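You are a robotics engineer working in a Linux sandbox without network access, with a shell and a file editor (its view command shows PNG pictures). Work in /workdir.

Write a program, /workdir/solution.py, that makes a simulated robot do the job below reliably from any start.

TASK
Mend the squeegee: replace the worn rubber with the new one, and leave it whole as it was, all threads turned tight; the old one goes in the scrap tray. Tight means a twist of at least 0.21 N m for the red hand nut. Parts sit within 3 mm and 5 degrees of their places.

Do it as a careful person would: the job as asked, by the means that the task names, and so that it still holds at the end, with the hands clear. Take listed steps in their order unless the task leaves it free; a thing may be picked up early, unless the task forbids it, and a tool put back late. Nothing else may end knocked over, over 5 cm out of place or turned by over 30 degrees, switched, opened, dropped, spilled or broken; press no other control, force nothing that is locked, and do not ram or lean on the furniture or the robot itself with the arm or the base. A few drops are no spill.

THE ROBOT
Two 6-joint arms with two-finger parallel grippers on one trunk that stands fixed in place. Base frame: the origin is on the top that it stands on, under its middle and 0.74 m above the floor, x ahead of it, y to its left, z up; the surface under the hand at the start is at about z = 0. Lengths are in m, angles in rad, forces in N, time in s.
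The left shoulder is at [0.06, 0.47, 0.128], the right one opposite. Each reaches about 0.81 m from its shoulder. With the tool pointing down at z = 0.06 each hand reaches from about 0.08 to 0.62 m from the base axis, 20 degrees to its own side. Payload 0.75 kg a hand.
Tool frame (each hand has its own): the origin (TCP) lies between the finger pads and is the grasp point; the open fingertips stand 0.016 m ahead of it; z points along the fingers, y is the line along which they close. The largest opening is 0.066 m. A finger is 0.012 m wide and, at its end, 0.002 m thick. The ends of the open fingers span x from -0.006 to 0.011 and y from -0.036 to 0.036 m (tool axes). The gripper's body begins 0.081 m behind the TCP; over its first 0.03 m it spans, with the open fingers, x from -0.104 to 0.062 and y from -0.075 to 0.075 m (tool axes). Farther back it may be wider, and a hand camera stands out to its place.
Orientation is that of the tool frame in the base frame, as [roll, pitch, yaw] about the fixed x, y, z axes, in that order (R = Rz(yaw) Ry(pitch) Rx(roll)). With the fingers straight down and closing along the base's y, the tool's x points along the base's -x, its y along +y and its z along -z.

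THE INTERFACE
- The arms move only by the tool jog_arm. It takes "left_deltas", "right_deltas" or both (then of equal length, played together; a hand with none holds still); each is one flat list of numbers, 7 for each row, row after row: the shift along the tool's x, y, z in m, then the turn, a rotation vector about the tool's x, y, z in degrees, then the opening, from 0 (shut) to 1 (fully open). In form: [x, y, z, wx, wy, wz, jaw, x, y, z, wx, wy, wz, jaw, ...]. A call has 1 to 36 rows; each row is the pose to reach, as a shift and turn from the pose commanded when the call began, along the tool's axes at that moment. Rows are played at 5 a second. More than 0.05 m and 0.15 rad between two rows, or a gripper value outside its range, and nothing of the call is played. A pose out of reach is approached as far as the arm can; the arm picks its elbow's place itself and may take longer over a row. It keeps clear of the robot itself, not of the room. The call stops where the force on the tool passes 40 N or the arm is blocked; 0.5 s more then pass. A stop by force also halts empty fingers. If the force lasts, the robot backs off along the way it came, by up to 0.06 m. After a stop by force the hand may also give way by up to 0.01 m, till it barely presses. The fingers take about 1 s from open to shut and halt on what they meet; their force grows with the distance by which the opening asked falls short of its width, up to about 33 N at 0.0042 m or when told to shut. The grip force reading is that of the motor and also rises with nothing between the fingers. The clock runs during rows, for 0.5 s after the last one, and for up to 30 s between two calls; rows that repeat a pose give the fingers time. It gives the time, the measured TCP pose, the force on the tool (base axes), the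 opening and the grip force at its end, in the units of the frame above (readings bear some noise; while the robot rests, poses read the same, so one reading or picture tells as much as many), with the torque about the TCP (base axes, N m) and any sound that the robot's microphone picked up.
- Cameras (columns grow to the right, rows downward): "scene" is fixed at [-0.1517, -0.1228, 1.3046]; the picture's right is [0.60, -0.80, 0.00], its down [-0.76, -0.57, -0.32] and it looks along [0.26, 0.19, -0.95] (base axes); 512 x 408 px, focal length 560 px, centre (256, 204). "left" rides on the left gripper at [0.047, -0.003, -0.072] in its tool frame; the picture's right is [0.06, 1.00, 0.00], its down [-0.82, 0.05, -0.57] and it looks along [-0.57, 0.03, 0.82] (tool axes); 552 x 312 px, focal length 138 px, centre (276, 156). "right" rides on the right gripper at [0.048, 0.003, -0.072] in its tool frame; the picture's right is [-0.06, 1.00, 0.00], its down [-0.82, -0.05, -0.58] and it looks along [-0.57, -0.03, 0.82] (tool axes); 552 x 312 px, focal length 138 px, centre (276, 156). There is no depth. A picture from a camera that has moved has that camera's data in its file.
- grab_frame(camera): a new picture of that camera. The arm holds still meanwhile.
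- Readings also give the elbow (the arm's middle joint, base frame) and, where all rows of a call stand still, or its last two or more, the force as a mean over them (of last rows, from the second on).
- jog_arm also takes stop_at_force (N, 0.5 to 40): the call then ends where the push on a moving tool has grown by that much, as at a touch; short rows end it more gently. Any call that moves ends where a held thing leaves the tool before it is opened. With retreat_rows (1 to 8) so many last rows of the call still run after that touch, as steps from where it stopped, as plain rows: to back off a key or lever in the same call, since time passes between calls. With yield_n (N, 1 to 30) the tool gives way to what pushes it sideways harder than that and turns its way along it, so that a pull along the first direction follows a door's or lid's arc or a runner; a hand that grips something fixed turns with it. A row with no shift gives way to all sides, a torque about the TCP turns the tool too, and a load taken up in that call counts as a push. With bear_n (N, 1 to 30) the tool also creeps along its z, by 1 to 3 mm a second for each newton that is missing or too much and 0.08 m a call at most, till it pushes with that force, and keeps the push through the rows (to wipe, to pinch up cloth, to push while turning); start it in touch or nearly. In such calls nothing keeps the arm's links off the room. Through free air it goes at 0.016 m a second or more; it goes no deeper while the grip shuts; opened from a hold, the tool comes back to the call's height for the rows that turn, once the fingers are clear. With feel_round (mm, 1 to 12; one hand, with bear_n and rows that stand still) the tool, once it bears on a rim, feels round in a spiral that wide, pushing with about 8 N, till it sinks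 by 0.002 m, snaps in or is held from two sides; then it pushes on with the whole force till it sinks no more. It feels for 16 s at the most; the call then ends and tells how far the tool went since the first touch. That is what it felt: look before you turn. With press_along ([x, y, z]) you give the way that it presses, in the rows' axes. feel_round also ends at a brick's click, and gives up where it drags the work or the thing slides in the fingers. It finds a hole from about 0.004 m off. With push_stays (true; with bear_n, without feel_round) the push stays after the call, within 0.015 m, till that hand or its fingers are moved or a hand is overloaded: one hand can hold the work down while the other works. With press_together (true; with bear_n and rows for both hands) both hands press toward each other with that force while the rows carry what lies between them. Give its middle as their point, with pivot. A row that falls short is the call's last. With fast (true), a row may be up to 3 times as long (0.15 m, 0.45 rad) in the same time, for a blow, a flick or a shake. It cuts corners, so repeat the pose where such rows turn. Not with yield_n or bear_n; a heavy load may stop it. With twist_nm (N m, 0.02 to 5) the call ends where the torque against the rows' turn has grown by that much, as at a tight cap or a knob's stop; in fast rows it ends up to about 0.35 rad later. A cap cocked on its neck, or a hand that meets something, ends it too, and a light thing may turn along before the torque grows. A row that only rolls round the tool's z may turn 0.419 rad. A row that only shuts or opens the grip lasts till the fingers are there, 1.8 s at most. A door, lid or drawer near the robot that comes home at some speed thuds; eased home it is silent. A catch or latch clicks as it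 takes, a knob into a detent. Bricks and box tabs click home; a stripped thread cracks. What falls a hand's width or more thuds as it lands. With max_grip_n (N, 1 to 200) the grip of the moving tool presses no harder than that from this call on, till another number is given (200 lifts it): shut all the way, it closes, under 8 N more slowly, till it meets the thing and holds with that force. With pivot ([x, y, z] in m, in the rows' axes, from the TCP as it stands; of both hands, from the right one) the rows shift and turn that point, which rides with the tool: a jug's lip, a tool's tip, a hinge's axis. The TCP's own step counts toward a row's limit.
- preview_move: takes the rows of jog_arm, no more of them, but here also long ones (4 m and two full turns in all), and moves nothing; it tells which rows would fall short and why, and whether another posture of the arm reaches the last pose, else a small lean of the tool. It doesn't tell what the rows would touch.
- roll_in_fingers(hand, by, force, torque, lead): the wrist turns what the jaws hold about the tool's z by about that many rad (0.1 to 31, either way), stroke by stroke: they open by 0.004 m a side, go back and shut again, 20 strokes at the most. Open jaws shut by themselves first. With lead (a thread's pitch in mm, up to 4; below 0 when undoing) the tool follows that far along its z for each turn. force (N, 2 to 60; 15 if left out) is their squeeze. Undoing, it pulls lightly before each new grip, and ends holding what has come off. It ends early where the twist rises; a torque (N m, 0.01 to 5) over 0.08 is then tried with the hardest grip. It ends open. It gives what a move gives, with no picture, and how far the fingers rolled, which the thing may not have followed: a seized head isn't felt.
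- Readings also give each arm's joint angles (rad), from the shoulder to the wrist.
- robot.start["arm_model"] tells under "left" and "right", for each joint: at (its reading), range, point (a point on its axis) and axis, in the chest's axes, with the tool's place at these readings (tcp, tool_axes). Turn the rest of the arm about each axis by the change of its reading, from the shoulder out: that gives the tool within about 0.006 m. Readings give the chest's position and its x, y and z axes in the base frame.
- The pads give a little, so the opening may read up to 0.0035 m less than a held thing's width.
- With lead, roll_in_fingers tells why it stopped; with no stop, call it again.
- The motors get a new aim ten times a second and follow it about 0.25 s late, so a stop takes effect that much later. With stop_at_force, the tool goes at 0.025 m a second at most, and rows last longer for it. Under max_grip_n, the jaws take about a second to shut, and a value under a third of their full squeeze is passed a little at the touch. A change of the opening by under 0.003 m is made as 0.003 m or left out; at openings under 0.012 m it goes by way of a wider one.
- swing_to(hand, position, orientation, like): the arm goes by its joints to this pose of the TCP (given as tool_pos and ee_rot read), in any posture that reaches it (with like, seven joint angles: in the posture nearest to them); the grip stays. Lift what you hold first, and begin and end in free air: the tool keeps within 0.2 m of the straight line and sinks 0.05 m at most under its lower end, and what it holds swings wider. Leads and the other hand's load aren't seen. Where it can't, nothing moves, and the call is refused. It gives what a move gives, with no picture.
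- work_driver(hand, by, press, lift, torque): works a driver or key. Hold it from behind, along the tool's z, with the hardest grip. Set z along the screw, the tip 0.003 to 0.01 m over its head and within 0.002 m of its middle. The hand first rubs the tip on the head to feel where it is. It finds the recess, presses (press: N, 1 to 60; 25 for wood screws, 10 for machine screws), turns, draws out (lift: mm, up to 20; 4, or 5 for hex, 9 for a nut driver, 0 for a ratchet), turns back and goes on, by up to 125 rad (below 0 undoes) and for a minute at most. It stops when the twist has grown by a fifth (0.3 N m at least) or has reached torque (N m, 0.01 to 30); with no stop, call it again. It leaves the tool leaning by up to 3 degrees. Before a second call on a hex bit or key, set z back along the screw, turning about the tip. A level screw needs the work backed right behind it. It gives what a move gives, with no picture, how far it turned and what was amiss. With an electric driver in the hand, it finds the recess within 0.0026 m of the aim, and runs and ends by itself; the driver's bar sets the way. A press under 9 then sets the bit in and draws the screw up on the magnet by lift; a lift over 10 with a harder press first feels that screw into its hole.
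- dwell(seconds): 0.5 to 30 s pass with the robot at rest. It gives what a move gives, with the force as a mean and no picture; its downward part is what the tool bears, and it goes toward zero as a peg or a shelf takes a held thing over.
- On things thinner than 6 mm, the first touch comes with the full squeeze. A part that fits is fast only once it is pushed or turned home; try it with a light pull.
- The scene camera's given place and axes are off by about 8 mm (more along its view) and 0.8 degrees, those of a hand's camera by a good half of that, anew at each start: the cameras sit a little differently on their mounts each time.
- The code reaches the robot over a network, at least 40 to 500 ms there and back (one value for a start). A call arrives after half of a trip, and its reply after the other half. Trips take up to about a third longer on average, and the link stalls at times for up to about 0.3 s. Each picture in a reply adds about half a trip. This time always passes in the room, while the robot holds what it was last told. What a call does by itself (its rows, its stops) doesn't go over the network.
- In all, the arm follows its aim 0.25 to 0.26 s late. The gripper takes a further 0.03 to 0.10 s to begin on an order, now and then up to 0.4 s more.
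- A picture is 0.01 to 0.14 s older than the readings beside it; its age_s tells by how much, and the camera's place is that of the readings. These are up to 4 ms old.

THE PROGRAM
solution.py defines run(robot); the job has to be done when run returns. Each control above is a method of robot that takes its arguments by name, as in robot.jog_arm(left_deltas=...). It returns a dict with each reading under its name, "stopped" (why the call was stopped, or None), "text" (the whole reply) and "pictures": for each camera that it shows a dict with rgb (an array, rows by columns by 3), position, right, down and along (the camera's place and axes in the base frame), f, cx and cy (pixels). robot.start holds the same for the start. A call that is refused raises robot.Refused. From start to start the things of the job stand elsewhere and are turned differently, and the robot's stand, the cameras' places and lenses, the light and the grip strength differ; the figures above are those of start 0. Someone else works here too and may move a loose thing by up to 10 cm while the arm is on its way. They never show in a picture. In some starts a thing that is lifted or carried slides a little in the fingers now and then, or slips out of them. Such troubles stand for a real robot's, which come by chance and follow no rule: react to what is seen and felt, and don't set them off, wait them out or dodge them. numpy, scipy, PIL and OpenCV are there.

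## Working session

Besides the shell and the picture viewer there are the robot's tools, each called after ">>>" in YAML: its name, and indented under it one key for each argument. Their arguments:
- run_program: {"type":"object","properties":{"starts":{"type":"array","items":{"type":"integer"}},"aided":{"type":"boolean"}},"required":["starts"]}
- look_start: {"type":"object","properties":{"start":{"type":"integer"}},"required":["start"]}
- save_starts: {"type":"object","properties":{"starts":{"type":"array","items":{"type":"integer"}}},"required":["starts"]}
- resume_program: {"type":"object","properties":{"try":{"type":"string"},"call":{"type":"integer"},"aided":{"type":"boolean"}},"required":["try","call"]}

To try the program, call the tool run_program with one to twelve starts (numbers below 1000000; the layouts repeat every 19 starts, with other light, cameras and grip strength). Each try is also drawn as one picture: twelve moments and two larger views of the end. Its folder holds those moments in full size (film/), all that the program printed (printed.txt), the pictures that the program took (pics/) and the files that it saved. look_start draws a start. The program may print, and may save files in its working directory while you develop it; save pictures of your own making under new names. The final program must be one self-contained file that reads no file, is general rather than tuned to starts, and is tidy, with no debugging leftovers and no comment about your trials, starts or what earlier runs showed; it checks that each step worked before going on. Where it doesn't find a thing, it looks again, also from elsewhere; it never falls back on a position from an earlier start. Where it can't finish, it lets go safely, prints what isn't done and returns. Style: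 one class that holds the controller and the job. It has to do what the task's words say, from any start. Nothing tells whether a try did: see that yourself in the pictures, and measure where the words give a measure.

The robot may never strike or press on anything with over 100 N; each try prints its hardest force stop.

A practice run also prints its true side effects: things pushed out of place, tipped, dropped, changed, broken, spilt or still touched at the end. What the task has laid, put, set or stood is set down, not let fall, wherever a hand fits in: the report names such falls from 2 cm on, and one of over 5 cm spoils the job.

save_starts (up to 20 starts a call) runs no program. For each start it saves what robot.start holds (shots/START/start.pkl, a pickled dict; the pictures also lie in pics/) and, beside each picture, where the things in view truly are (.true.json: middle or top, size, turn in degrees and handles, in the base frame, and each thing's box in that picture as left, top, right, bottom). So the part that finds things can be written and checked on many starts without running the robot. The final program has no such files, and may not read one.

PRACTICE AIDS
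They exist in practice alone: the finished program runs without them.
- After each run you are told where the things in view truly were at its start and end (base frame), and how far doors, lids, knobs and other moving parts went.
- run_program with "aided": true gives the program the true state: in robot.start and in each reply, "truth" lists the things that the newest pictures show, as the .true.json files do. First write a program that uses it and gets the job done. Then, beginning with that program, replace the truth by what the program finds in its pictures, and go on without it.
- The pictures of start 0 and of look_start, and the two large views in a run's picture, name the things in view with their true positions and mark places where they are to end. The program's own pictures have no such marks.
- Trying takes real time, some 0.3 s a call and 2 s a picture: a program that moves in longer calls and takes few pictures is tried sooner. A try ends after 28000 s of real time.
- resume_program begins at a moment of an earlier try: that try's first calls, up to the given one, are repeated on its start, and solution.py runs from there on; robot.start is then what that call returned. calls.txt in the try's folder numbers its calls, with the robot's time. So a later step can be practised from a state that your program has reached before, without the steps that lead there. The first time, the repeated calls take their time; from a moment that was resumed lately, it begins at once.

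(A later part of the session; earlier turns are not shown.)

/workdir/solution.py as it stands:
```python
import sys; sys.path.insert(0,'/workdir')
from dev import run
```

View /workdir/tmp/v.png

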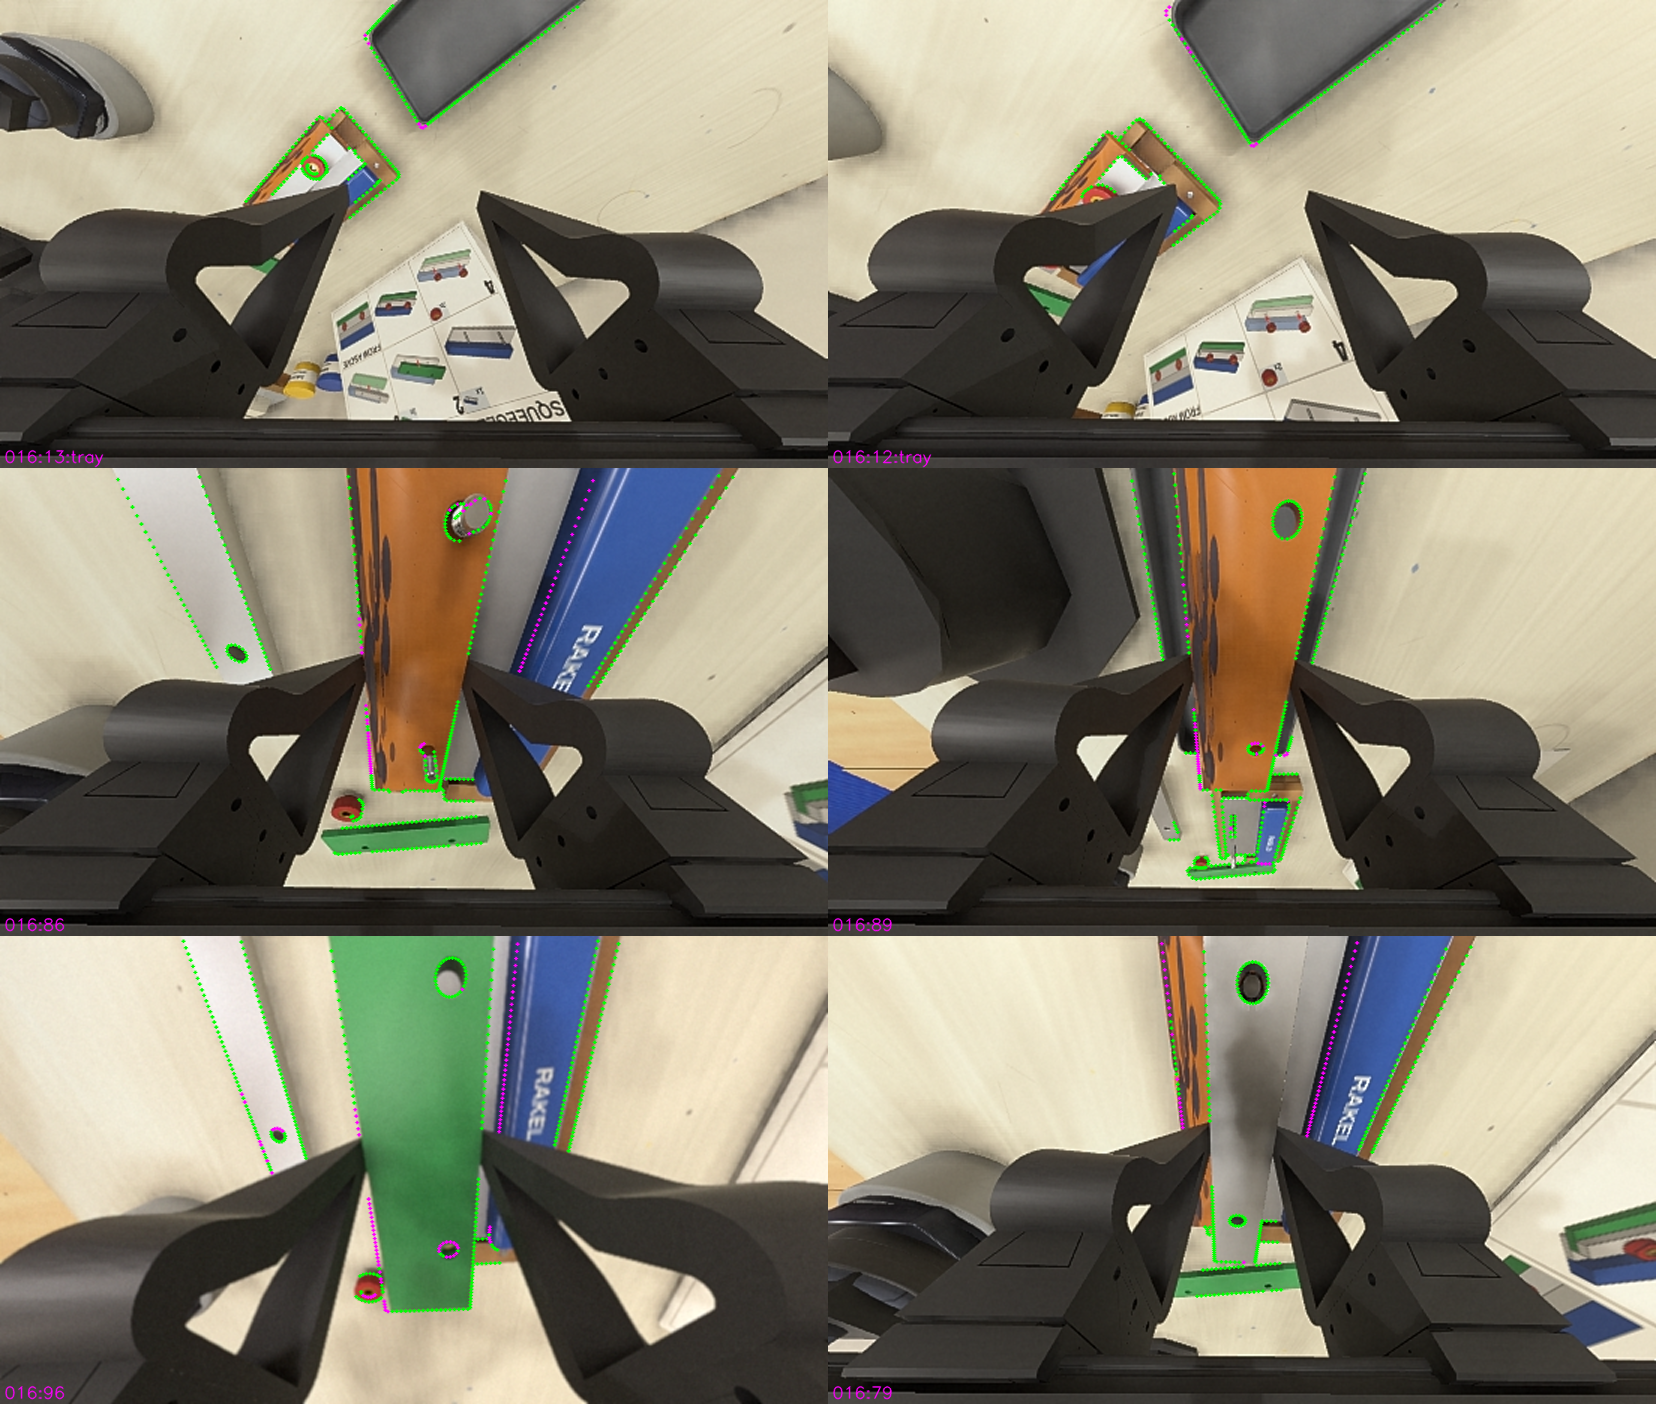

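```bash
cd /workdir && ls && wc -l src/* && cat build.sh sub.py && cat src/a_geom.py src/b_vision.py
```

```text
__pycache__
build.sh
core.py
ctl.py
dev.py
lab.py
mend.py
montage.py
pics
replay.py
runs
shots
solution.py
src
start0
sub.py
tmp
vis.py
zoom.py
  155 src/a_geom.py
  194 src/b_vision.py
  228 src/c_arm.py
  173 src/d_see.py
  340 src/e_job.py
 1090 total
#!/bin/bash
# build.sh [final]
cd /workdir && cat src/a_geom.py src/b_vision.py src/c_arm.py src/d_see.py src/e_job.py > mend.py
if [ "$1" = final ]; then cp mend.py solution.py; else printf "import sys; sys.path.insert(0,'/workdir')\nfrom dev import run\n" > solution.py; fi
python3 -c "import mend"
def sub(f,a,b):
    f='/workdir/src/'+{'a':'a_geom','b':'b_vision','c':'c_arm','d':'d_see','e':'e_job'}[f]+'.py' if len(f)==1 else f
    s=open(f).read(); assert s.count(a)==1,(f,a,s.count(a)); open(f,'w').write(s.replace(a,b))
def between(f,a,b,new):
    f='/workdir/src/'+{'a':'a_geom','b':'b_vision','c':'c_arm','d':'d_see','e':'e_job'}[f]+'.py' if len(f)==1 else f
    s=open(f).read(); assert s.count(a)==1,(f,a,s.count(a)); i=s.index(a); j=s.index(b,i+1) if b else len(s); open(f,'w').write(s[:i]+new+s[j:])
"""Replaces the worn rubber of a squeegee with the new one.

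The hand cameras match simple solid models to the edges in their pictures. Each match places the things
and also teaches a Kalman filter how far the hand truly lies from where its motors read it.
"""
from itertools import product
from types import SimpleNamespace

import cv2
import numpy as np
from scipy.linalg import block_diag
from scipy.ndimage import uniform_filter1d
from scipy.optimize import least_squares
from scipy.spatial import ConvexHull
from scipy.spatial.transform import Rotation

MM, DEG = 1e-3, np.pi / 180
RANDOM = np.random.default_rng(0)


# Poses are 4 x 4 matrices; a small motion is a shift and a rotation vector, both in base axes.

def spin(vector):
    return cv2.Rodrigues(np.array(vector, float))[0]


def pose(position=(0, 0, 0), rotation=np.eye(3)):
    T = np.eye(4)
    T[:3, :3], T[:3, 3] = rotation, position
    return T


def flat(x, y, z=0, yaw=0):
    return pose((x, y, z), spin((0, 0, yaw)))


def downward(x, y, z, yaw=0, lean=0):
    """A tool pose with the fingers down, leaning about the line along which they close."""
    return flat(x, y, z, yaw) @ pose(rotation=spin((0, np.pi + lean, 0)))


def lifted(T, height):
    return pose((0, 0, height)) @ T


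def heading(T):
    return np.arctan2(-T[0, 1], T[1, 1])


def apply(T, points):
    return points @ T[:3, :3].T + T[:3, 3]


def inv(T):
    return pose(-T[:3, :3].T @ T[:3, 3], T[:3, :3].T)


def nudged(T, motion, pivot=None):
    pivot = T[:3, 3] if pivot is None else pivot
    R = spin(motion[3:])
    return pose(pivot + motion[:3] - R @ pivot, R) @ T


def gap(A, B):
    """The motion that takes B to A."""
    return np.concatenate([A[:3, 3] - B[:3, 3], cv2.Rodrigues(A[:3, :3] @ B[:3, :3].T)[0].ravel()])


def size(vector):
    return np.linalg.norm(vector, axis=-1)


def leeway(xy, yaw=0, z=0, tilt=0):
    """Standard deviations of a pose, from millimetres and degrees."""
    return np.array([xy * MM, xy * MM, z * MM, tilt * DEG, tilt * DEG, yaw * DEG])


# Models, in millimetres. A stuff's tint is its log red/green and log blue/green against the table, and their spread.

TINTS = {'table': (0, 0, .06), 'wood': (.30, -.36, .1), 'blue': (-.45, .85, .15), 'metal': (-.02, .13, .1),
         'mirror': (.1, 0, .3), 'orange': (.45, -.45, .25), 'green': (-.65, -.3, .15), 'red': (1, .1, .2),
         'brass': (.25, -.7, .2), 'grey': (-.04, .2, .08), 'hole': (0, .1, .7), 'hand': (0, .1, .1)}
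STUFFS = list(TINTS)


def solid(stuff, corners, traced=True):
    """A convex solid: its planes, and its edges with the two planes that meet in each."""
    corners = np.array(corners, float) * MM
    hull = ConvexHull(corners)
    planes, face = np.unique(hull.equations.round(7), axis=0, return_inverse=True)
    face = face.ravel()
    edges = np.array([(*np.delete(hull.simplices[i], k), face[i], face[j]) for i, row in enumerate(hull.neighbors)
                      for k, j in enumerate(row) if i < j and face[i] != face[j]])
    return dict(stuff=STUFFS.index(stuff), planes=planes, edges=corners[edges[:, :2]], faces=edges[:, 2:], traced=traced)


def box(stuff, xs, ys, zs, traced=True):
    return solid(stuff, [(x, y, z) for x in xs for y in ys for z in zs], traced)


def drum(stuff, y, zs, radius, sides=16):
    angles = np.arange(sides) * 2 * np.pi / sides
    return solid(stuff, [(radius * np.cos(a), y + radius * np.sin(a), z) for a in angles for z in zs])


def rounded(stuff, xs, ys, zs, radius):
    arc = np.radians([0, 30, 60, 90])
    ball = np.array([(np.cos(a) * np.cos(b), np.sin(a) * np.cos(b), np.sin(b)) for a in arc for b in arc])
    return solid(stuff, np.vstack([(xs[i], ys[j], zs[k]) + radius * (ball - 1) * (2 * np.array((i, j, k)) - 1)
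                                   for i, j, k in np.ndindex(2, 2, 2)]))


def plate(xs, ys, zs):
    return [box('metal', xs, ys, (zs[1] - .05, zs[1])), box('mirror', xs, ys, (zs[0], zs[1] - .05), False)]


def holes(top):
    return [drum('hole', y, (top - .01, top + .05), 5) for y in (-55, 55)]


def fingers(width):
    """The gripper at this opening, as far as it hides things from its own camera."""
    finger = [(8.9, 0, 12.3), (-1.1, 0, 12.3), (8.9, 2, 12.3), (-1.1, 2, 12.3), (17.4, 0, -28.7), (17.4, 20.5, -28.7),
              (-18.1, 0, -33.7), (-18.1, 20, -33.7), (-28, 0, -58.7), (19, 0, -58.7), (19, 40, -58.7)]
    carriage = [(x, y, z) for y in (0, 45) for x, z in [(17, -29), (23, -38), (25, -48), (25, -66), (-26, -66)]]
    return [solid('hand', (np.array(part) + (0, width / MM / 2, 0)) * (1, side, 1), False)
            for part in (finger, carriage) for side in (1, -1)] + [box('hand', (-104, 10), (-75, 75), (-110, -76), False)]


NUT = [drum('red', 0, (6, 16), 14.7, 24), drum('brass', 0, (0, 16.05), 7.5)]
SHAPES = {
    'cradle': [box('wood', (-28.2, 89.8), (-125, 125), (.5, 12)), box('wood', (-28.2, -16.4), (-125, 125), (.5, 17)),
               box('wood', (20.2, 89.8), (101.2, 125), (12, 23.2)), box('wood', (20.2, 89.8), (-125, -101.2), (12, 23.2)),
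               box('wood', (76.5, 89.8), (-101.2, 101.2), (12, 23.2))],
    'handle': plate((-15, 75), (-100, 100), (12, 20)) + [rounded('blue', (42.9, 74.8), (-100, 100), (20, 36.1), 5)]
    + [drum('mirror', y, (20, 52), 3) for y in (-55, 55)],
    'worn rubber': [box('orange', (-37, 13), (-100, 100), (0, 9))] + holes(9),
    'new rubber': [box('green', (-37, 13), (-100, 100), (0, 9))] + holes(9),
    'clamp bar': plate((-15, 15), (-100, 100), (0, 12)) + holes(12),
    'left nut': NUT, 'right nut': NUT,
    'tray': [box('grey', (-55, 55), (-125, 125), (0, 30))]}
BOUNDS = {name: np.percentile(np.vstack([s['edges'] for s in solids]), (0, 100), axis=(0, 1))
          for name, solids in SHAPES.items()}
NUTS = ('left nut', 'right nut')

# Each part's place on the handle, whose frame lies at table level midway between the studs.
SEATS = {'worn rubber': flat(0, 0, .020), 'new rubber': flat(0, 0, .020), 'clamp bar': flat(0, 0, .029),
         'left nut': flat(0, .055, .041), 'right nut': flat(0, -.055, .041)}
STUD_TOP, PITCH, THREAD = .052, 1.25 * MM, 7.5 * MM
TRAY_FLOOR = .004

# What to search a picture for: stuff, the middle of its top face in the thing's frame, and that face's size.
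MARKS = {'handle': ('blue', (.059, 0, .034), (.032, .2)), 'tray': ('grey', (0, 0, .02), (.11, .25)),
         'worn rubber': ('orange', (-.012, 0, .009), (.05, .2)), 'new rubber': ('green', (-.012, 0, .009), (.05, .2)),
         'clamp bar': ('metal', (0, 0, .012), (.03, .2)), **dict.fromkeys(NUTS, ('red', (0, 0, .014), (.028, .028)))}


# Pictures. A view holds a camera's pose T, focal length f, centre c and the picture rgb.

def project(view, points):
    local = apply(inv(view['T']), points)
    return local[..., :2] / np.maximum(local[..., 2:], 1e-4) * view['f'] + view['c']


def sample(image, pixels):
    pixels = (pixels - .5).astype(np.float32)
    return cv2.remap(image, pixels[..., 0], pixels[..., 1], cv2.INTER_LINEAR, borderMode=cv2.BORDER_REPLICATE)


def in_frame(view, pixels):
    return ((pixels > 3) & (pixels < np.array(view['rgb'].shape[1::-1]) - 3)).all(-1)


def tint(rgb):
    level = np.log(rgb + 12)
    return level[..., ::2] - level[..., 1:2]


def cast(view, pixels, bodies):
    """Depth and stuff of what the bodies show at these pixels."""
    rays = np.c_[(pixels - view['c']) / view['f'], np.ones(len(pixels))]
    depth, stuff = np.full(len(rays), 1e9), np.zeros(len(rays), int)
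    for body in bodies:
        camera = inv(body['T']) @ view['T']
        for s in body['solids']:
            normals = s['planes'][:, :3]
            slope = rays @ (normals @ camera[:3, :3]).T
            cut = -(normals @ camera[:3, 3] + s['planes'][:, 3]) / np.where(abs(slope) < 1e-12, 1e-12, slope)
            near, far = np.where(slope < 0, cut, 0).max(1), np.where(slope >= 0, cut, 1e9).min(1)
            hit = (near > 0) & (near < far) & (near < depth)
            depth[hit], stuff[hit] = near[hit], s['stuff']
    return depth, stuff


def outline(view, bodies):
    """Points on the visible edges of the bodies, with the stuffs expected on their two sides."""
    marks = []
    for k, body in enumerate(bodies):
        eye = apply(inv(body['T']), view['T'][:3, 3])
        for s in body['solids']:
            if not s['traced']:
                continue
            front = (s['planes'][:, :3] @ eye + s['planes'][:, 3] > 0)[s['faces']]
            edges = apply(body['T'], s['edges'][front[:, 0] != front[:, 1]])
            ends = project(view, edges)
            for (a, b), count in zip(edges, np.minimum(size(ends[:, 1] - ends[:, 0]) / 3 + .75, 80).astype(int)):
                way = (b - a) / size(b - a)
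                lengthwise = abs(way @ body['T'][:3, 1]) > .7
                marks += [(*(a + (b - a) * (i + .5) / count), *way, k, s['stuff'], lengthwise) for i in range(count)]
    marks = np.reshape(marks, (-1, 9))
    marks = marks[in_frame(view, project(view, marks[:, :3]))]
    point, (who, own, lengthwise) = marks[:, :3], marks[:, 6:].T.astype(int)
    pixel, distance = project(view, point), apply(inv(view['T']), point)[:, 2]
    tangent = project(view, point + 1e-4 * marks[:, 3:6]) - pixel
    tangent /= size(tangent)[:, None] + 1e-12
    normal = tangent[:, ::-1] * (1, -1)
    depth, stuff = cast(view, np.vstack([pixel + k * normal for k in (0, -2.5, -.4, .4, 2.5)]), bodies)
    stuff = stuff.reshape(5, len(point))
    keep = ((distance > .01) & (depth[:len(point)] > distance - .002) & (stuff != STUFFS.index('hand')).all(0)
            & (stuff[1] == stuff[2]) & (stuff[2] != stuff[3]) & (stuff[3] == stuff[4]) & (stuff[2:4] == own).any(0))
    found = dict(point=point, who=who, lengthwise=lengthwise > 0, pixel=pixel, distance=distance, tangent=tangent,
                 normal=normal, sides=stuff[2:4].T)
    return {key: value[keep] for key, value in found.items()}


def likeness(edge, change):
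    """How well changes of tint across the outline points, a row for each point, agree with the expected ones."""
    sides = np.array(list(TINTS.values()))[edge['sides']]
    wanted = (sides[:, 1, :2] - sides[:, 0, :2])[:, None]
    return np.exp(-(size(change - wanted) / (size(sides[:, :, 2])[:, None] + .3 * size(wanted))) ** 2 / 2)


def contrast(colours, edge, shifts, width):
    """A rough count of the outline points that lie on a fitting edge, for each column of shifts in the picture."""
    pixels, across = edge['pixel'][:, None] + shifts, width * edge['normal'][:, None]
    change = sample(colours, pixels + across) - sample(colours, pixels - across)
    return (likeness(edge, change[..., :2]) * np.clip(size(change) / .15 - .3, 0, 1)).sum(0)


def edge_scores(view, edge, reach):
    """Places half a pixel apart across each outline point, and how well each shows the edge."""
    offsets = np.arange(-reach - 3, reach + 3.01, .5)
    line = edge['pixel'][:, None] + offsets[:, None] * edge['normal'][:, None]
    rgb = sum(sample(view['rgb'], line + k * edge['tangent'][:, None]) for k in (-1, 0, 1)) / 3
    slope = size(rgb[:, 2:] - rgb[:, :-2])[:, 4:-4]
    before, peak, after = slope[:, :-2], slope[:, 1:-1], slope[:, 2:]
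    place = offsets[6:-6] + np.clip(.25 * (before - after) / np.minimum(before - 2 * peak + after, -1e-6), -.25, .25)
    tints = tint(uniform_filter1d(rgb, 3, axis=1))
    sharp = np.clip((peak - 4) / 10, 0, 1) * (peak >= before) * (peak > after)
    return place, sharp * likeness(edge, tints[:, 10:-2] - tints[:, 2:-10])


def flow(view, edge, bodies, pivot):
    """How the outline points move in the picture with a motion of the camera and one of each body."""
    slopes = np.concatenate([np.tile(np.eye(2) * view['f'], (len(edge['who']), 1, 1)),
                             (view['c'] - edge['pixel'])[..., None]], 2)
    slopes = slopes / edge['distance'][:, None, None] @ view['T'][:3, :3].T

    def about(centre):
        return np.concatenate([slopes, np.cross((edge['point'] - centre)[:, None], slopes)], 2)

    held = np.array([body['held'] for body in bodies])[edge['who'], None, None]
    return np.concatenate([-about(pivot) * ~held] + [about(body['T'][:3, 3]) * (edge['who'] == k)[:, None, None]
                                                     for k, body in enumerate(bodies)], 2)


def fit(view, bodies, covariance, pivot):
    """Moves the camera (about the pivot) and the bodies, each within its leeway, till outlines and picture agree."""
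    roots = [np.kron(np.eye(2), body['axes']) * body['leeway'] for body in bodies]
    spread = block_diag(covariance, *[root @ root.T for root in roots]) + 1e-14 * np.eye(6 * len(bodies) + 6)
    prior, root = np.linalg.inv(spread), np.linalg.cholesky(spread)
    blocks = [slice(k, k + 6) for k in range(0, len(spread), 6)]
    colours = cv2.GaussianBlur(np.dstack([tint(view['rgb']), np.log(view['rgb'].mean(2) + 12)]), (0, 0), .8)
    x, camera, placed = np.zeros(len(spread)), view, bodies
    for tolerance, scales in ((3.5, (1, .5)), (2.5, (.5, .2)), (2.5, ()), (1.8, ()), (1.2, ()), (.8, ()), (.6, ())):
        edge = outline(camera, placed)
        if not len(edge['who']):
            return None
        motion = flow(camera, edge, placed, pivot + x[:3])
        J = np.einsum('ni,nij->nj', edge['normal'], motion)
        change = np.zeros(len(x))
        for scale, block in product(scales, blocks):
            doubt = size(J @ root[:, block]) * scale
            if doubt.max() > 1.5:
                draws = np.vstack([change, change + scale * RANDOM.standard_normal((400, 6)) @ root[:, block].T])
                part = np.flatnonzero(doubt > .01)
                shifts = (motion[part] @ draws.T).transpose(0, 2, 1)
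                worth = contrast(colours, {key: value[part] for key, value in edge.items()}, shifts, tolerance)
                change = draws[(worth - ((draws + x) @ prior * (draws + x)).sum(1) / 2).argmax()]
        if not scales:
            place, score = edge_scores(view, edge, int(2 * tolerance + 1.5))
            for _ in range(4):
                off = place - (J @ change)[:, None]
                weight = score / (1 + (off / tolerance) ** 2) ** 2 / max(tolerance, 1) ** 2
                best = np.arange(len(J)), weight.argmax(1)
                information = J.T * weight[best] @ J + prior
                change = np.linalg.solve(information, J.T @ (weight * place)[best] - prior @ x)
        x += change
        camera = dict(view, T=nudged(view['T'], x[:6], pivot))
        placed = [dict(body, T=nudged(nudged(body['T'], x[block]), x[:6] * body['held'], pivot))
                  for block, body in zip(blocks[1:], bodies)]
    return dict(edge, off=off[best], good=(abs(off[best]) < 1) & (score[best] > .15), bodies=placed, error=x[:6],
                covariance=np.linalg.inv(information)[:6, :6])


def search(view, name, level):
    """Likely poses of a thing lying at this level, by its colour and size, the likeliest first."""
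    stuff, middle, extent = MARKS[name]
    cell = .003
    grid = np.stack(np.meshgrid(np.arange(-.06, .56, cell), np.arange(-.66, .66, cell), level + middle[2],
                                indexing='ij'), -1)[:, :, 0]
    pixels = project(view, grid)
    offset = grid - view['T'][:3, 3]
    seen = in_frame(view, pixels) & (sample(view['blind'], pixels) < .5) & (size(offset) < -2.6 * offset[..., 2])
    if seen.sum() < 500:
        return []
    rgb = sample(view['rgb'], pixels)
    light = rgb.mean(2)
    table = np.median(rgb[seen & (light >= np.median(light[seen]))], axis=0)
    *wanted, spread = TINTS[stuff]
    like = np.exp(-(size(tint(rgb) - tint(table) - wanted) / (spread + .3 * size(wanted))) ** 2 / 2)
    if stuff == 'grey':
        like = np.clip((.72 - light / table.mean()) / .15, 0, 1) * np.sqrt(like)
    elif stuff == 'metal':
        like = np.clip(((tint(rgb) - tint(table))[..., 1] - .02) / .06, 0, 1) * (like > .3) * (light > .35 * table.mean())
    like = like * seen
    span = np.arange(-50, 51) * cell
    span = span[abs(span) < size(extent) / 2 + .015]
    offsets = np.stack(np.meshgrid(span, span, indexing='ij'), -1)
    yaws = np.arange(0, np.pi, 5 * DEG) if extent[1] > extent[0] else [0]
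    scores = []
    for yaw in yaws:
        beyond = (abs(offsets @ spin((0, 0, yaw))[:2, :2]) - np.array(extent) / 2).max(2)
        inside, around = beyond < 0, (beyond > .004) & (beyond < .015)
        scores.append(sum(cv2.filter2D(image, -1, part / part.sum(), borderType=cv2.BORDER_CONSTANT)
                          for image, part in ((1.5 * like - .5 * seen, inside), (-like, around))))
    best, turn = np.max(scores, 0), np.argmax(scores, 0)
    poses, floor = [], max(.15, best.max() / 2)
    while best.max() > floor and len(poses) < 3:
        peak = np.unravel_index(best.argmax(), best.shape)
        poses.append(flat(*grid[peak], yaws[turn[peak]]) @ pose(-np.array(middle)))
        best[size(grid - grid[peak]) < extent[1] / 2 + .01] = 0
    return poses


def turned(name, T, angle=np.pi):
    """The thing's pose after a turn about the middle of its mark."""
    middle = pose(MARKS[name][1])
    return T @ middle @ flat(0, 0, 0, angle) @ inv(middle)
```

```bash
cd /workdir && cat src/c_arm.py
```

```text
# The robot.

SIDES = {'left': 1, 'right': -1}
JOINTS = [0, 1, 3, 4, 5, 6]
SLACK = np.array([3.5, 9, 6, 2.5, 1.5, 5]) * 1e-3      # how far each joint's aim must lead before it moves
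WOBBLE = np.array([.0009] * 3 + [.004] * 3)            # the part of the hand's error that changes from place to place
OPEN, WRIST = .0659, 2.9
CRUISE = .088                                          # at this height hand and load clear all that lies on the table
FAR = .34                                              # the table beyond is left to the leaflet
POSTS = [((0, 0), .05), ((.06, .47), .1), ((.06, -.47), .1)]
TIP = np.array([3.85, 0, 12.3]) * MM
FINGER_EDGES = np.array([[[8.7, 2.05, 12.3], [17, 20.1, -28.7]], [[8.7, 0, 12.3], [-1, .1, 12.3]],
                         [[-1, .1, 12.3], [-17.95, 4.83, -33.7]]]) * MM
HAND_BODY = np.array([(-104, 40, -85), (-104, -40, -85), (80, 30, -75), (80, -30, -75), (0, 75, -85), (0, -75, -85)]) * MM
SLIDE = np.array([4 * MM, .7 * MM, 3 * MM, DEG, 5 * DEG, DEG])      # how a held thing may have shifted, in tool axes
TIGHT = .21


class Mender:
    """Controls the two arms, one at a time, and does the job. A step that fails raises RuntimeError."""

    def __init__(self, robot):
        self.robot, self.now = robot, robot.start
        self.arms = [SimpleNamespace(name=name, side=side, model=robot.start['arm_model'][name], first=15 * k, jaw=1.0,
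                                     lead=np.zeros(6), way=np.zeros(6), slack=SLACK.copy(), mount=None, blind=None,
                                     eye=np.eye(4), parked=False, foot=np.array(POSTS[k + 1][0]))
                     for k, (name, side) in enumerate(SIDES.items())]
        # For each arm: joint offsets, a shift and a wobble. Last: shift and turn of the frame that the cradle defines.
        spread = np.r_[.015, .01, .01, .04, .025, .055, [.003] * 3, [.0007] * 3, [.004] * 3]
        self.error, self.doubt = np.zeros(33), np.diag(np.r_[spread, spread, 1e-4, 1e-4, 1e-4] ** 2)
        self.anchor = np.array([.25, 0, 0])
        self.at = {}            # poses of the things that are known; that of the held one is in the tool frame
        self.lost = {}          # where things that have to be found again were last seen
        self.booked = {}        # table room kept free for a thing
        self.held = None
        for self.arm in self.arms:
            self.observe(self.error_map(self.arm, self.joints())[:3], np.zeros(3), np.eye(3) * .005 ** 2)

    # Where the hand is

    def reading(self, key):
        return self.now[f'{self.arm.name}_{key}']

    def read_pose(self):
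        return pose(self.reading('tool_pos'), Rotation.from_euler('xyz', self.reading('ee_rot')).as_matrix())

    def forward(self, arm, angles):
        """The tool's pose as the motors would read it, and its Jacobian."""
        model, T, axes, points = arm.model, pose(self.robot.start['chest position']), [], []
        for angle, j in zip(angles, JOINTS):
            axes.append(T[:3, :3] @ model['axis'][j])
            points.append(apply(T, np.array(model['point'][j])))
            R = spin(axes[-1] * (angle - model['at'][j]))
            T = pose(points[-1] - R @ points[-1], R) @ T
        left, _, right = np.linalg.svd(np.transpose(model['tool_axes']))
        T = T @ pose(model['tcp'], left @ right)
        return T, np.hstack([np.cross(axes, T[:3, 3] - np.array(points)), axes]).T

    def inverse(self, arm, T, angles):
        for _ in range(25):
            reached, J = self.forward(arm, angles)
            miss = gap(T, reached)
            if abs(miss).max() < 1e-5:
                return angles
            change = np.linalg.solve(J.T @ J + 1e-7 * np.eye(6), J.T @ miss)
            angles = angles + change * min(1, .4 / abs(change).max())
        raise RuntimeError('a pose is out of reach')

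    def joints(self):
        return self.inverse(self.arm, self.read_pose(), np.array(self.reading('joint angles'))[JOINTS])

    def error_map(self, arm, angles):
        """How the filter's state moves the true tool away from the read one."""
        T, J = self.forward(arm, angles)
        H = np.zeros((6, 33))
        H[:, arm.first:arm.first + 15] = np.c_[J, np.eye(6)[:, :3], np.eye(6)]
        H[:2, 30:32] = np.eye(2)
        H[:, 32] = np.r_[np.cross((0, 0, 1), T[:3, 3] - self.anchor), 0, 0, 1]
        return H

    def observe(self, H, surprise, noise):
        gain = self.doubt @ H.T @ np.linalg.inv(H @ self.doubt @ H.T + noise)
        self.error, self.doubt = self.error + gain @ surprise, self.doubt - gain @ H @ self.doubt

    def tool(self):
        return nudged(self.read_pose(), self.error_map(self.arm, self.joints()) @ self.error)

    def aim(self, arm, T, angles):
        """Joint readings at which the tool truly is at T."""
        for _ in range(2):
            angles = self.inverse(arm, nudged(T, -self.error_map(arm, angles) @ self.error), angles)
        return angles

    def posture(self, arm, T):
        """As aim, but with the elbow up and all joints within their range."""
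        out = (T[:3, 3] - .2 * T[:3, 2])[:2] - arm.foot
        angles = np.array([-np.arctan2(out[1], out[0]), .2, 1.4, 0, 1.4, 0])
        across = self.forward(arm, angles)[0][:3, 0]
        angles[5] = np.arctan2(across @ T[:3, 1], across @ T[:3, 0])
        angles = self.aim(arm, T, angles)
        angles[5] = (angles[5] + np.pi) % (2 * np.pi) - np.pi
        low, high = np.array(arm.model['range'])[JOINTS].T
        if (angles < low + .03).any() or (angles > high - .03).any():
            raise RuntimeError('a pose is beyond the joints')
        return angles

    # Moving

    def send(self, rows, **options):
        self.arm.parked = False
        deltas = [float(value) for row in rows for value in (*row, self.arm.jaw)]
        self.now = self.robot.jog_arm(**{f'{self.arm.name}_deltas': deltas}, **options)
        stopped = self.now['stopped']
        if stopped:
            self.arm.lead = np.zeros(6)
        if self.held and not self.grips(self.held):
            name, self.held = self.held, None
            self.lost[name] = self.tool() @ self.at.pop(name)
            raise RuntimeError(f'the {name} slipped out of the fingers')
        if stopped and 'twist_nm' not in options:
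            raise RuntimeError(stopped)

    def step(self, goal, share=1.0, free=True):
        """One straight move towards the goal, each joint's aim leading by the slack of its friction."""
        arm, here, start = self.arm, self.tool(), self.joints()
        goal = nudged(here, gap(goal, here) * share) if share < 1 else goal
        end = self.posture(arm, goal)
        motion = np.r_[goal[:3, 3] - here[:3, 3], np.cross(here[:3, 2], goal[:3, 2])]
        count = int(max(size(motion[:3]) / .027, (abs(end - start)[[0, 3, 5]].sum() + size(motion[3:])) / .1)) + 1
        way_points, angles = [], start
        for k in range(1, count):
            angles = self.aim(arm, nudged(here, motion * k / count), angles)
            way_points.append(np.r_[angles[:5], start[5] + (end[5] - start[5]) * k / count])
        lead, aims = arm.lead, [start + arm.lead]
        for before, after in zip([start] + way_points, way_points + [end]):
            way = np.sign(after - before) * (abs(after - before) > np.array([5, 5, 5, 10, 10, 15]) * 1e-4)
            lead = np.where(way != 0, way * np.maximum(arm.slack, way * lead), lead)
            aims.append(after + lead)
        poses = [self.forward(arm, angles)[0] for angles in aims + aims[-1:]]
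        for k in range(0, len(poses) - 1, 22):
            moves = [gap(inv(poses[k]) @ T, np.eye(4)) for T in poses[k + 1:k + 23]]
            self.send([(*move[:3], *np.degrees(move[3:])) for move in moves])
        reached = self.joints()
        lead = aims[-1] - reached
        if free:
            moved = (way * (reached - start) > 1.5e-3) | (abs(after - before) > .01)
            learnt = np.clip(arm.slack + .15 * (way * lead - arm.slack), .6 * SLACK, 1.8 * SLACK)
            arm.slack = np.where(moved & (way * arm.way < 0) & (count == 1), learnt, arm.slack)
            lead = np.where(moved, way * arm.slack, np.clip(lead, -2.5 * arm.slack, 2.5 * arm.slack))
            arm.way = np.where(moved, way, arm.way)
        arm.lead = lead

    def settle(self, goal, tolerance=.001):
        for k in range(7):
            miss = gap(goal, self.tool())
            if size(miss[:3]) < tolerance and size(miss[3:]) < 12 * tolerance:
                return
            self.step(goal, share=.7 if k else 1)

    def rise(self):
        if self.tool()[2, 3] < CRUISE - .006:
            self.step(lifted(self.tool(), CRUISE - self.tool()[2, 3]))

    def travel(self, goal):
        """Goes up, across and to the goal, or to cruising height over it. A long load is turned where it has room."""
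        self.rise()
        here, goal = self.tool(), lifted(goal, max(0, CRUISE - goal[2, 3]))
        if self.held and self.held not in NUTS and abs(gap(goal, here)[5]) > 25 * DEG:
            places = [np.array([x, self.arm.side * y, CRUISE]) for x in (.2, .24) for y in np.arange(0, .31, .05)]
            place = min(places, key=lambda p: size(p - here[:3, 3]) + size(p - goal[:3, 3]) / 2)
            self.step(pose(place, here[:3, :3]))
            self.step(pose(place, goal[:3, :3]))
        self.step(goal)

    def sink(self, goal, depth=0.0, stride=.002):
        """Feels its way down till it is this deep under the goal or something bears the hand. Gives the height left."""
        height, owed, forces = self.tool()[2, 3] - goal[2, 3], 0, [2]
        for _ in range(60):
            if height < .0006 - depth:
                break
            asked = min(stride, height + depth + .0003)
            self.step(lifted(goal, height - asked), free=False)
            done = height - (self.tool()[2, 3] - goal[2, 3])
            height, force = height - done, self.reading('ft_force')[2]
            owed = max(0, asked - done) + (owed if done < asked / 2 else 0)
            if owed > .006 or (owed > .0025 and force > np.median(forces) + 4.5):
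                break
            if done > asked / 2:
                forces.append(force)
        return height

    def roll(self, to, lead=0.0, pace=.4, **options):
        """Rolls the wrist to this angle, following a thread of this lead. Gives the angle rolled, clockwise from above."""
        start = self.joints()[5]
        count = int(abs(start - to) / pace) + 1
        angles = np.r_[1:count + 1, count] * (start - to) / count
        self.arm.lead[5] = np.sign(to - start) * self.arm.slack[5]
        self.send([(0, 0, lead * angle / (2 * np.pi), 0, 0, np.degrees(angle)) for angle in angles], **options)
        return start - self.joints()[5]

    def jaws(self, width, **options):
        self.arm.jaw = min(1.0, width / OPEN)
        self.send([(0,) * 6] * 3, **options)

    def grips(self, name):
        return -.005 < self.reading('width') - np.ptp(BOUNDS[name][:, 0]) < .003

    def park(self):
        if not self.arm.parked:
            self.travel(downward(.28, .38 * self.arm.side, .25))
            self.arm.parked = True

    def use(self, arm):
        """Makes this arm the working one, with the other out of its way."""
        for self.arm in self.arms:
            if self.arm is not arm:
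                self.park()
        self.arm = arm

    def nearest_arm(self, point):
        return min(self.arms, key=lambda arm: size(point[:2] - arm.foot))

    def facing(self, point, height):
        """The tool over a point, with its camera towards the shoulder."""
        out = point[:2] - self.arm.foot
        return downward(*point[:2], height, np.arctan2(out[1], out[0]))
```

```bash
cd /workdir && cat src/d_see.py
```

```text
    # Seeing

    def picture(self):
        return self.robot.grab_frame(camera=self.arm.name)['pictures'][self.arm.name]

    def calibrate(self):
        """Finds where the camera sits on the hand from the open fingers, which stay dark in all its pictures."""
        greys = [self.robot.start['pictures'][self.arm.name]['rgb'].mean(2)]
        self.jaws(OPEN)
        for x, y, yaw in ((.3, .3, 0), (.25, .2, -1), (.3, .4, .5), (.3, .25, -.5)):
            self.travel(downward(x, y * self.arm.side, .25, yaw * self.arm.side))
            picture = self.picture()
            greys.append(picture['rgb'].mean(2))
            if len(greys) > 2 and self.fit_mount(picture, np.max(greys, 0).astype(np.float32)):
                return
        raise RuntimeError(f'the {self.arm.name} camera does not show its fingers')

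    def fit_mount(self, picture, grey):
        axes = Rotation.from_matrix(np.transpose([picture[key] for key in ('right', 'down', 'along')])).as_matrix()
        given = inv(self.read_pose()) @ pose(picture['position'], axes)
        marks = [(a + t * (b - a), b - a, -side if k else side) for side in (1, -1)
                 for k, (a, b) in enumerate((FINGER_EDGES + (0, self.reading('width') / 2, 0)) * (1, side, 1))
                 for t in (np.linspace(.3, .7, 3) if k == 1 else np.linspace(.12, .92, 14))]
        points, ways, outward = map(np.array, zip(*marks))

        def pixels(motion=np.zeros(6), shift=0):
            return project(dict(T=nudged(given, motion), f=picture['f'], c=(picture['cx'], picture['cy'])), points + shift)

        tangent = pixels(shift=ways * 1e-3) - pixels()
        normal = tangent[:, ::-1] * (1, -1) * (outward / size(tangent))[:, None]
        shifts = np.mgrid[-14:15:2, -10:11:2, -14:15:2].reshape(3, -1).T * MM
        tried, soft = pixels(shift=-shifts[:, None]), cv2.GaussianBlur(grey, (0, 0), 1.5)
        contrast = (sample(soft, tried + 3 * normal) - sample(soft, tried - 3 * normal)).sum(1)
        motion = np.r_[shifts[contrast.argmax()], 0, 0, 0]
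        for reach in (7, 4, 3):
            offsets = np.arange(-reach, reach + .01, .25)
            line = sample(grey, pixels(motion)[:, None] + offsets[:, None] * normal[:, None])
            rise = line[:, 8:] - line[:, :-8]
            weight = np.clip(rise - rise.max(1)[:, None] / 2, 0, None) + 1e-9
            edge, clear = pixels(motion) + normal * (weight @ offsets[4:-4] / weight.sum(1))[:, None], rise.max(1) > 30
            motion = least_squares(lambda m: np.r_[((pixels(m) - edge) * normal).sum(1) * clear / .3, m / .006],
                                   motion, loss='soft_l1', x_scale=1e-3).x
        self.arm.mount = nudged(given, motion)
        self.arm.blind = cv2.dilate((grey < .55 * np.percentile(grey, 80)).astype(np.float32), np.ones((5, 5)))
        return np.mean(clear & (abs(((pixels(motion) - edge) * normal).sum(1)) < .5)) > .8

    def snap(self):
        """A new view. The farther the hand has come, the less of its last wobble is left."""
        picture, arm = self.picture(), self.arm
        keep = np.exp(-.1 - size(gap(self.read_pose(), arm.eye) * (1, 1, 1, .05, .05, .05)) / .08)
        arm.eye, wobble = self.read_pose(), arm.first + np.arange(9, 15)
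        self.error[wobble] *= keep
        self.doubt[wobble] *= keep
        self.doubt[:, wobble] *= keep
        self.doubt[wobble, wobble] += (1 - keep ** 2) * WOBBLE ** 2
        return dict(T=self.tool() @ arm.mount, f=picture['f'], c=np.array([picture['cx'], picture['cy']]),
                    rgb=picture['rgb'].astype(np.float32), blind=arm.blind)

    def place(self, name):
        return self.tool() @ self.at[name] if name == self.held else self.at[name]

    def match(self, view, loose, guesses=()):
        """Fits the known and the guessed things to a view, and tells for each what share of its edges is there."""
        tool, H = self.tool(), self.error_map(self.arm, self.joints())
        places = {name: self.place(name) for name in self.at} | dict(guesses)
        loose = {'cradle': leeway(0), self.held: SLIDE / 8} | loose
        bodies = [dict(T=T, solids=SHAPES[name], held=name == self.held, leeway=loose.get(name, leeway(.8, .4)),
                       axes=(tool if name == self.held else T)[:3, :3]) for name, T in places.items()]
        hand = dict(T=tool, solids=fingers(self.reading('width')), held=True, leeway=leeway(0), axes=np.eye(3))
        found = fit(dict(view, T=tool @ self.arm.mount), bodies + [hand], H @ self.doubt @ H.T, tool[:3, 3])
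        result = SimpleNamespace(found=found, H=H, places=places, share=dict.fromkeys(places, 0), sure=dict.fromkeys(places, 0))
        for k, name in enumerate(places if found else ()):
            good, lengthwise = (found[key][found['who'] == k] for key in ('good', 'lengthwise'))
            places[name] = found['bodies'][k]['T']
            result.share[name] = good.sum() / (len(good) + 4)
            result.sure[name] = min(good[part].sum() / (part.sum() + 2) for part in (lengthwise, ~lengthwise))
        return result

    def adopt(self, result):
        """Learns the hand's error and the things' places from a match."""
        if max(result.share.values()) < .4:
            return
        before = result.H @ self.doubt @ result.H.T
        gain = self.doubt @ result.H.T @ np.linalg.inv(before)
        self.error = self.error + gain @ result.found['error']
        self.doubt = self.doubt + gain @ (result.found['covariance'] - before) @ gain.T
        for name, T in result.places.items():
            if result.share[name] > .4:
                self.at[name] = inv(self.tool()) @ T if name == self.held else T

    def look(self, loose=()):
        result = self.match(self.snap(), dict(loose))
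        self.adopt(result)
        return result

    def lookout(self, point, height):
        """Brings the camera over a point, or as near to it as is easy."""
        out = point[:2] - self.arm.foot
        point = self.arm.foot + out * np.clip(size(out) + .02, .2, .5) / size(out)
        point[0] = np.clip(point[0], .14, FAR + height / 3)
        self.travel(self.facing(point, height))

    def find_squeegee(self):
        """Finds the squeegee with the working hand, and learns from it how that hand errs."""
        seats = {'cradle': np.eye(4), 'handle': np.eye(4)} | {name: T for name, T in SEATS.items() if name != 'new rubber'}
        for x, y in ((.25, .05), (.3, .2), (.18, -.1), (.35, 0), (.2, .3)):
            self.lookout(np.array([x, y * self.arm.side]), .24)
            view, state, tries = self.snap(), (self.error, self.doubt, self.anchor), []
            for seen in [T for guess in search(view, 'handle', 0) for T in (guess, turned('handle', guess))]:
                cradle = self.at.get('cradle', seen)
                if 'cradle' not in self.at:
                    self.anchor, self.doubt = seen[:3, 3], self.doubt + np.diag(np.r_[np.zeros(30), .03, .03, .1] ** 2)
                H = self.error_map(self.arm, self.joints())
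                H[:3] += np.cross(H[3:].T, seen[:3, 3] - self.tool()[:3, 3]).T
                self.observe(H[[0, 1, 5]], gap(cradle, seen)[[0, 1, 5]], np.diag([.004, .004, 3 * DEG]) ** 2)
                result = self.match(view, {}, {name: cradle @ T for name, T in seats.items()})
                if abs(gap(cradle, seen)[5]) < 20 * DEG:
                    merit = np.mean([result.share[name] for name in ('cradle', 'worn rubber', *NUTS)])
                    tries.append((merit, result, (self.error, self.doubt, self.anchor)))
                self.error, self.doubt, self.anchor = state
            merit, result, state = max(tries, key=lambda t: t[0], default=(0, None, None))
            if merit > .45:
                self.error, self.doubt, self.anchor = state
                self.at = result.places | self.at
                self.adopt(result)
                break
        else:
            raise RuntimeError('the squeegee is nowhere to be seen')
        near = apply(self.at['cradle'], np.array([.02, .03 * self.arm.side, 0]))
        self.lookout(near, .17)
        self.look()
        over = lifted(self.tool(), -.04)
        for roll in (-1, 1):
            self.travel(over @ flat(0, 0, 0, roll))
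            result = self.look()
        if result.share['cradle'] < .5:
            raise RuntimeError('the squeegee does not look as expected')

    def identify(self, name, last=None):
        """Picks a thing out in a new view: where it was last seen, or else wherever its colour shows."""
        view, best = self.snap(), None
        if last is not None:
            best = self.match(view, {name: leeway(2, 1)}, {name: last})
        if best is None or best.sure[name] < .7:
            twins = [T for other, T in self.at.items() if other != name and SHAPES[other] is SHAPES[name]]
            for guess in search(view, name, 0):
                if all(size(gap(guess, twin)[:2]) > .02 for twin in twins):
                    for T in [guess] + [turned(name, guess)] * (name == 'new rubber'):
                        result = self.match(view, {name: leeway(4, 0 if name in NUTS else 3)}, {name: T})
                        if best is None or result.sure[name] > best.sure[name]:
                            best = result
        if best is None or best.sure[name] < .5:
            return False
        self.adopt(best)
        self.lost.pop(name, None)
        return True

    def find(self, name, first=None):
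        """Looks for a thing where it was last seen, then from place after place."""
        last = self.at.pop(name, None)
        near = (self.lost.setdefault(name, first if last is None else last))[:3, 3]
        points = [np.array([x, y * side]) for x, y in ((.25, .25), (.25, .05), (.35, .42), (.12, .2)) for side in (1, -1)]
        for point, height in [(near, .16), (near, .25)] + [(p, .25) for p in sorted(points, key=lambda p: size(p - near[:2]))]:
            if not self.held:
                self.use(self.nearest_arm(point))
                if self.arm.jaw < 1:
                    self.rise()
                    self.jaws(OPEN)
            self.lookout(point, height)
            if self.identify(name, last):
                return
        raise RuntimeError(f'the {name} is nowhere to be seen')
```

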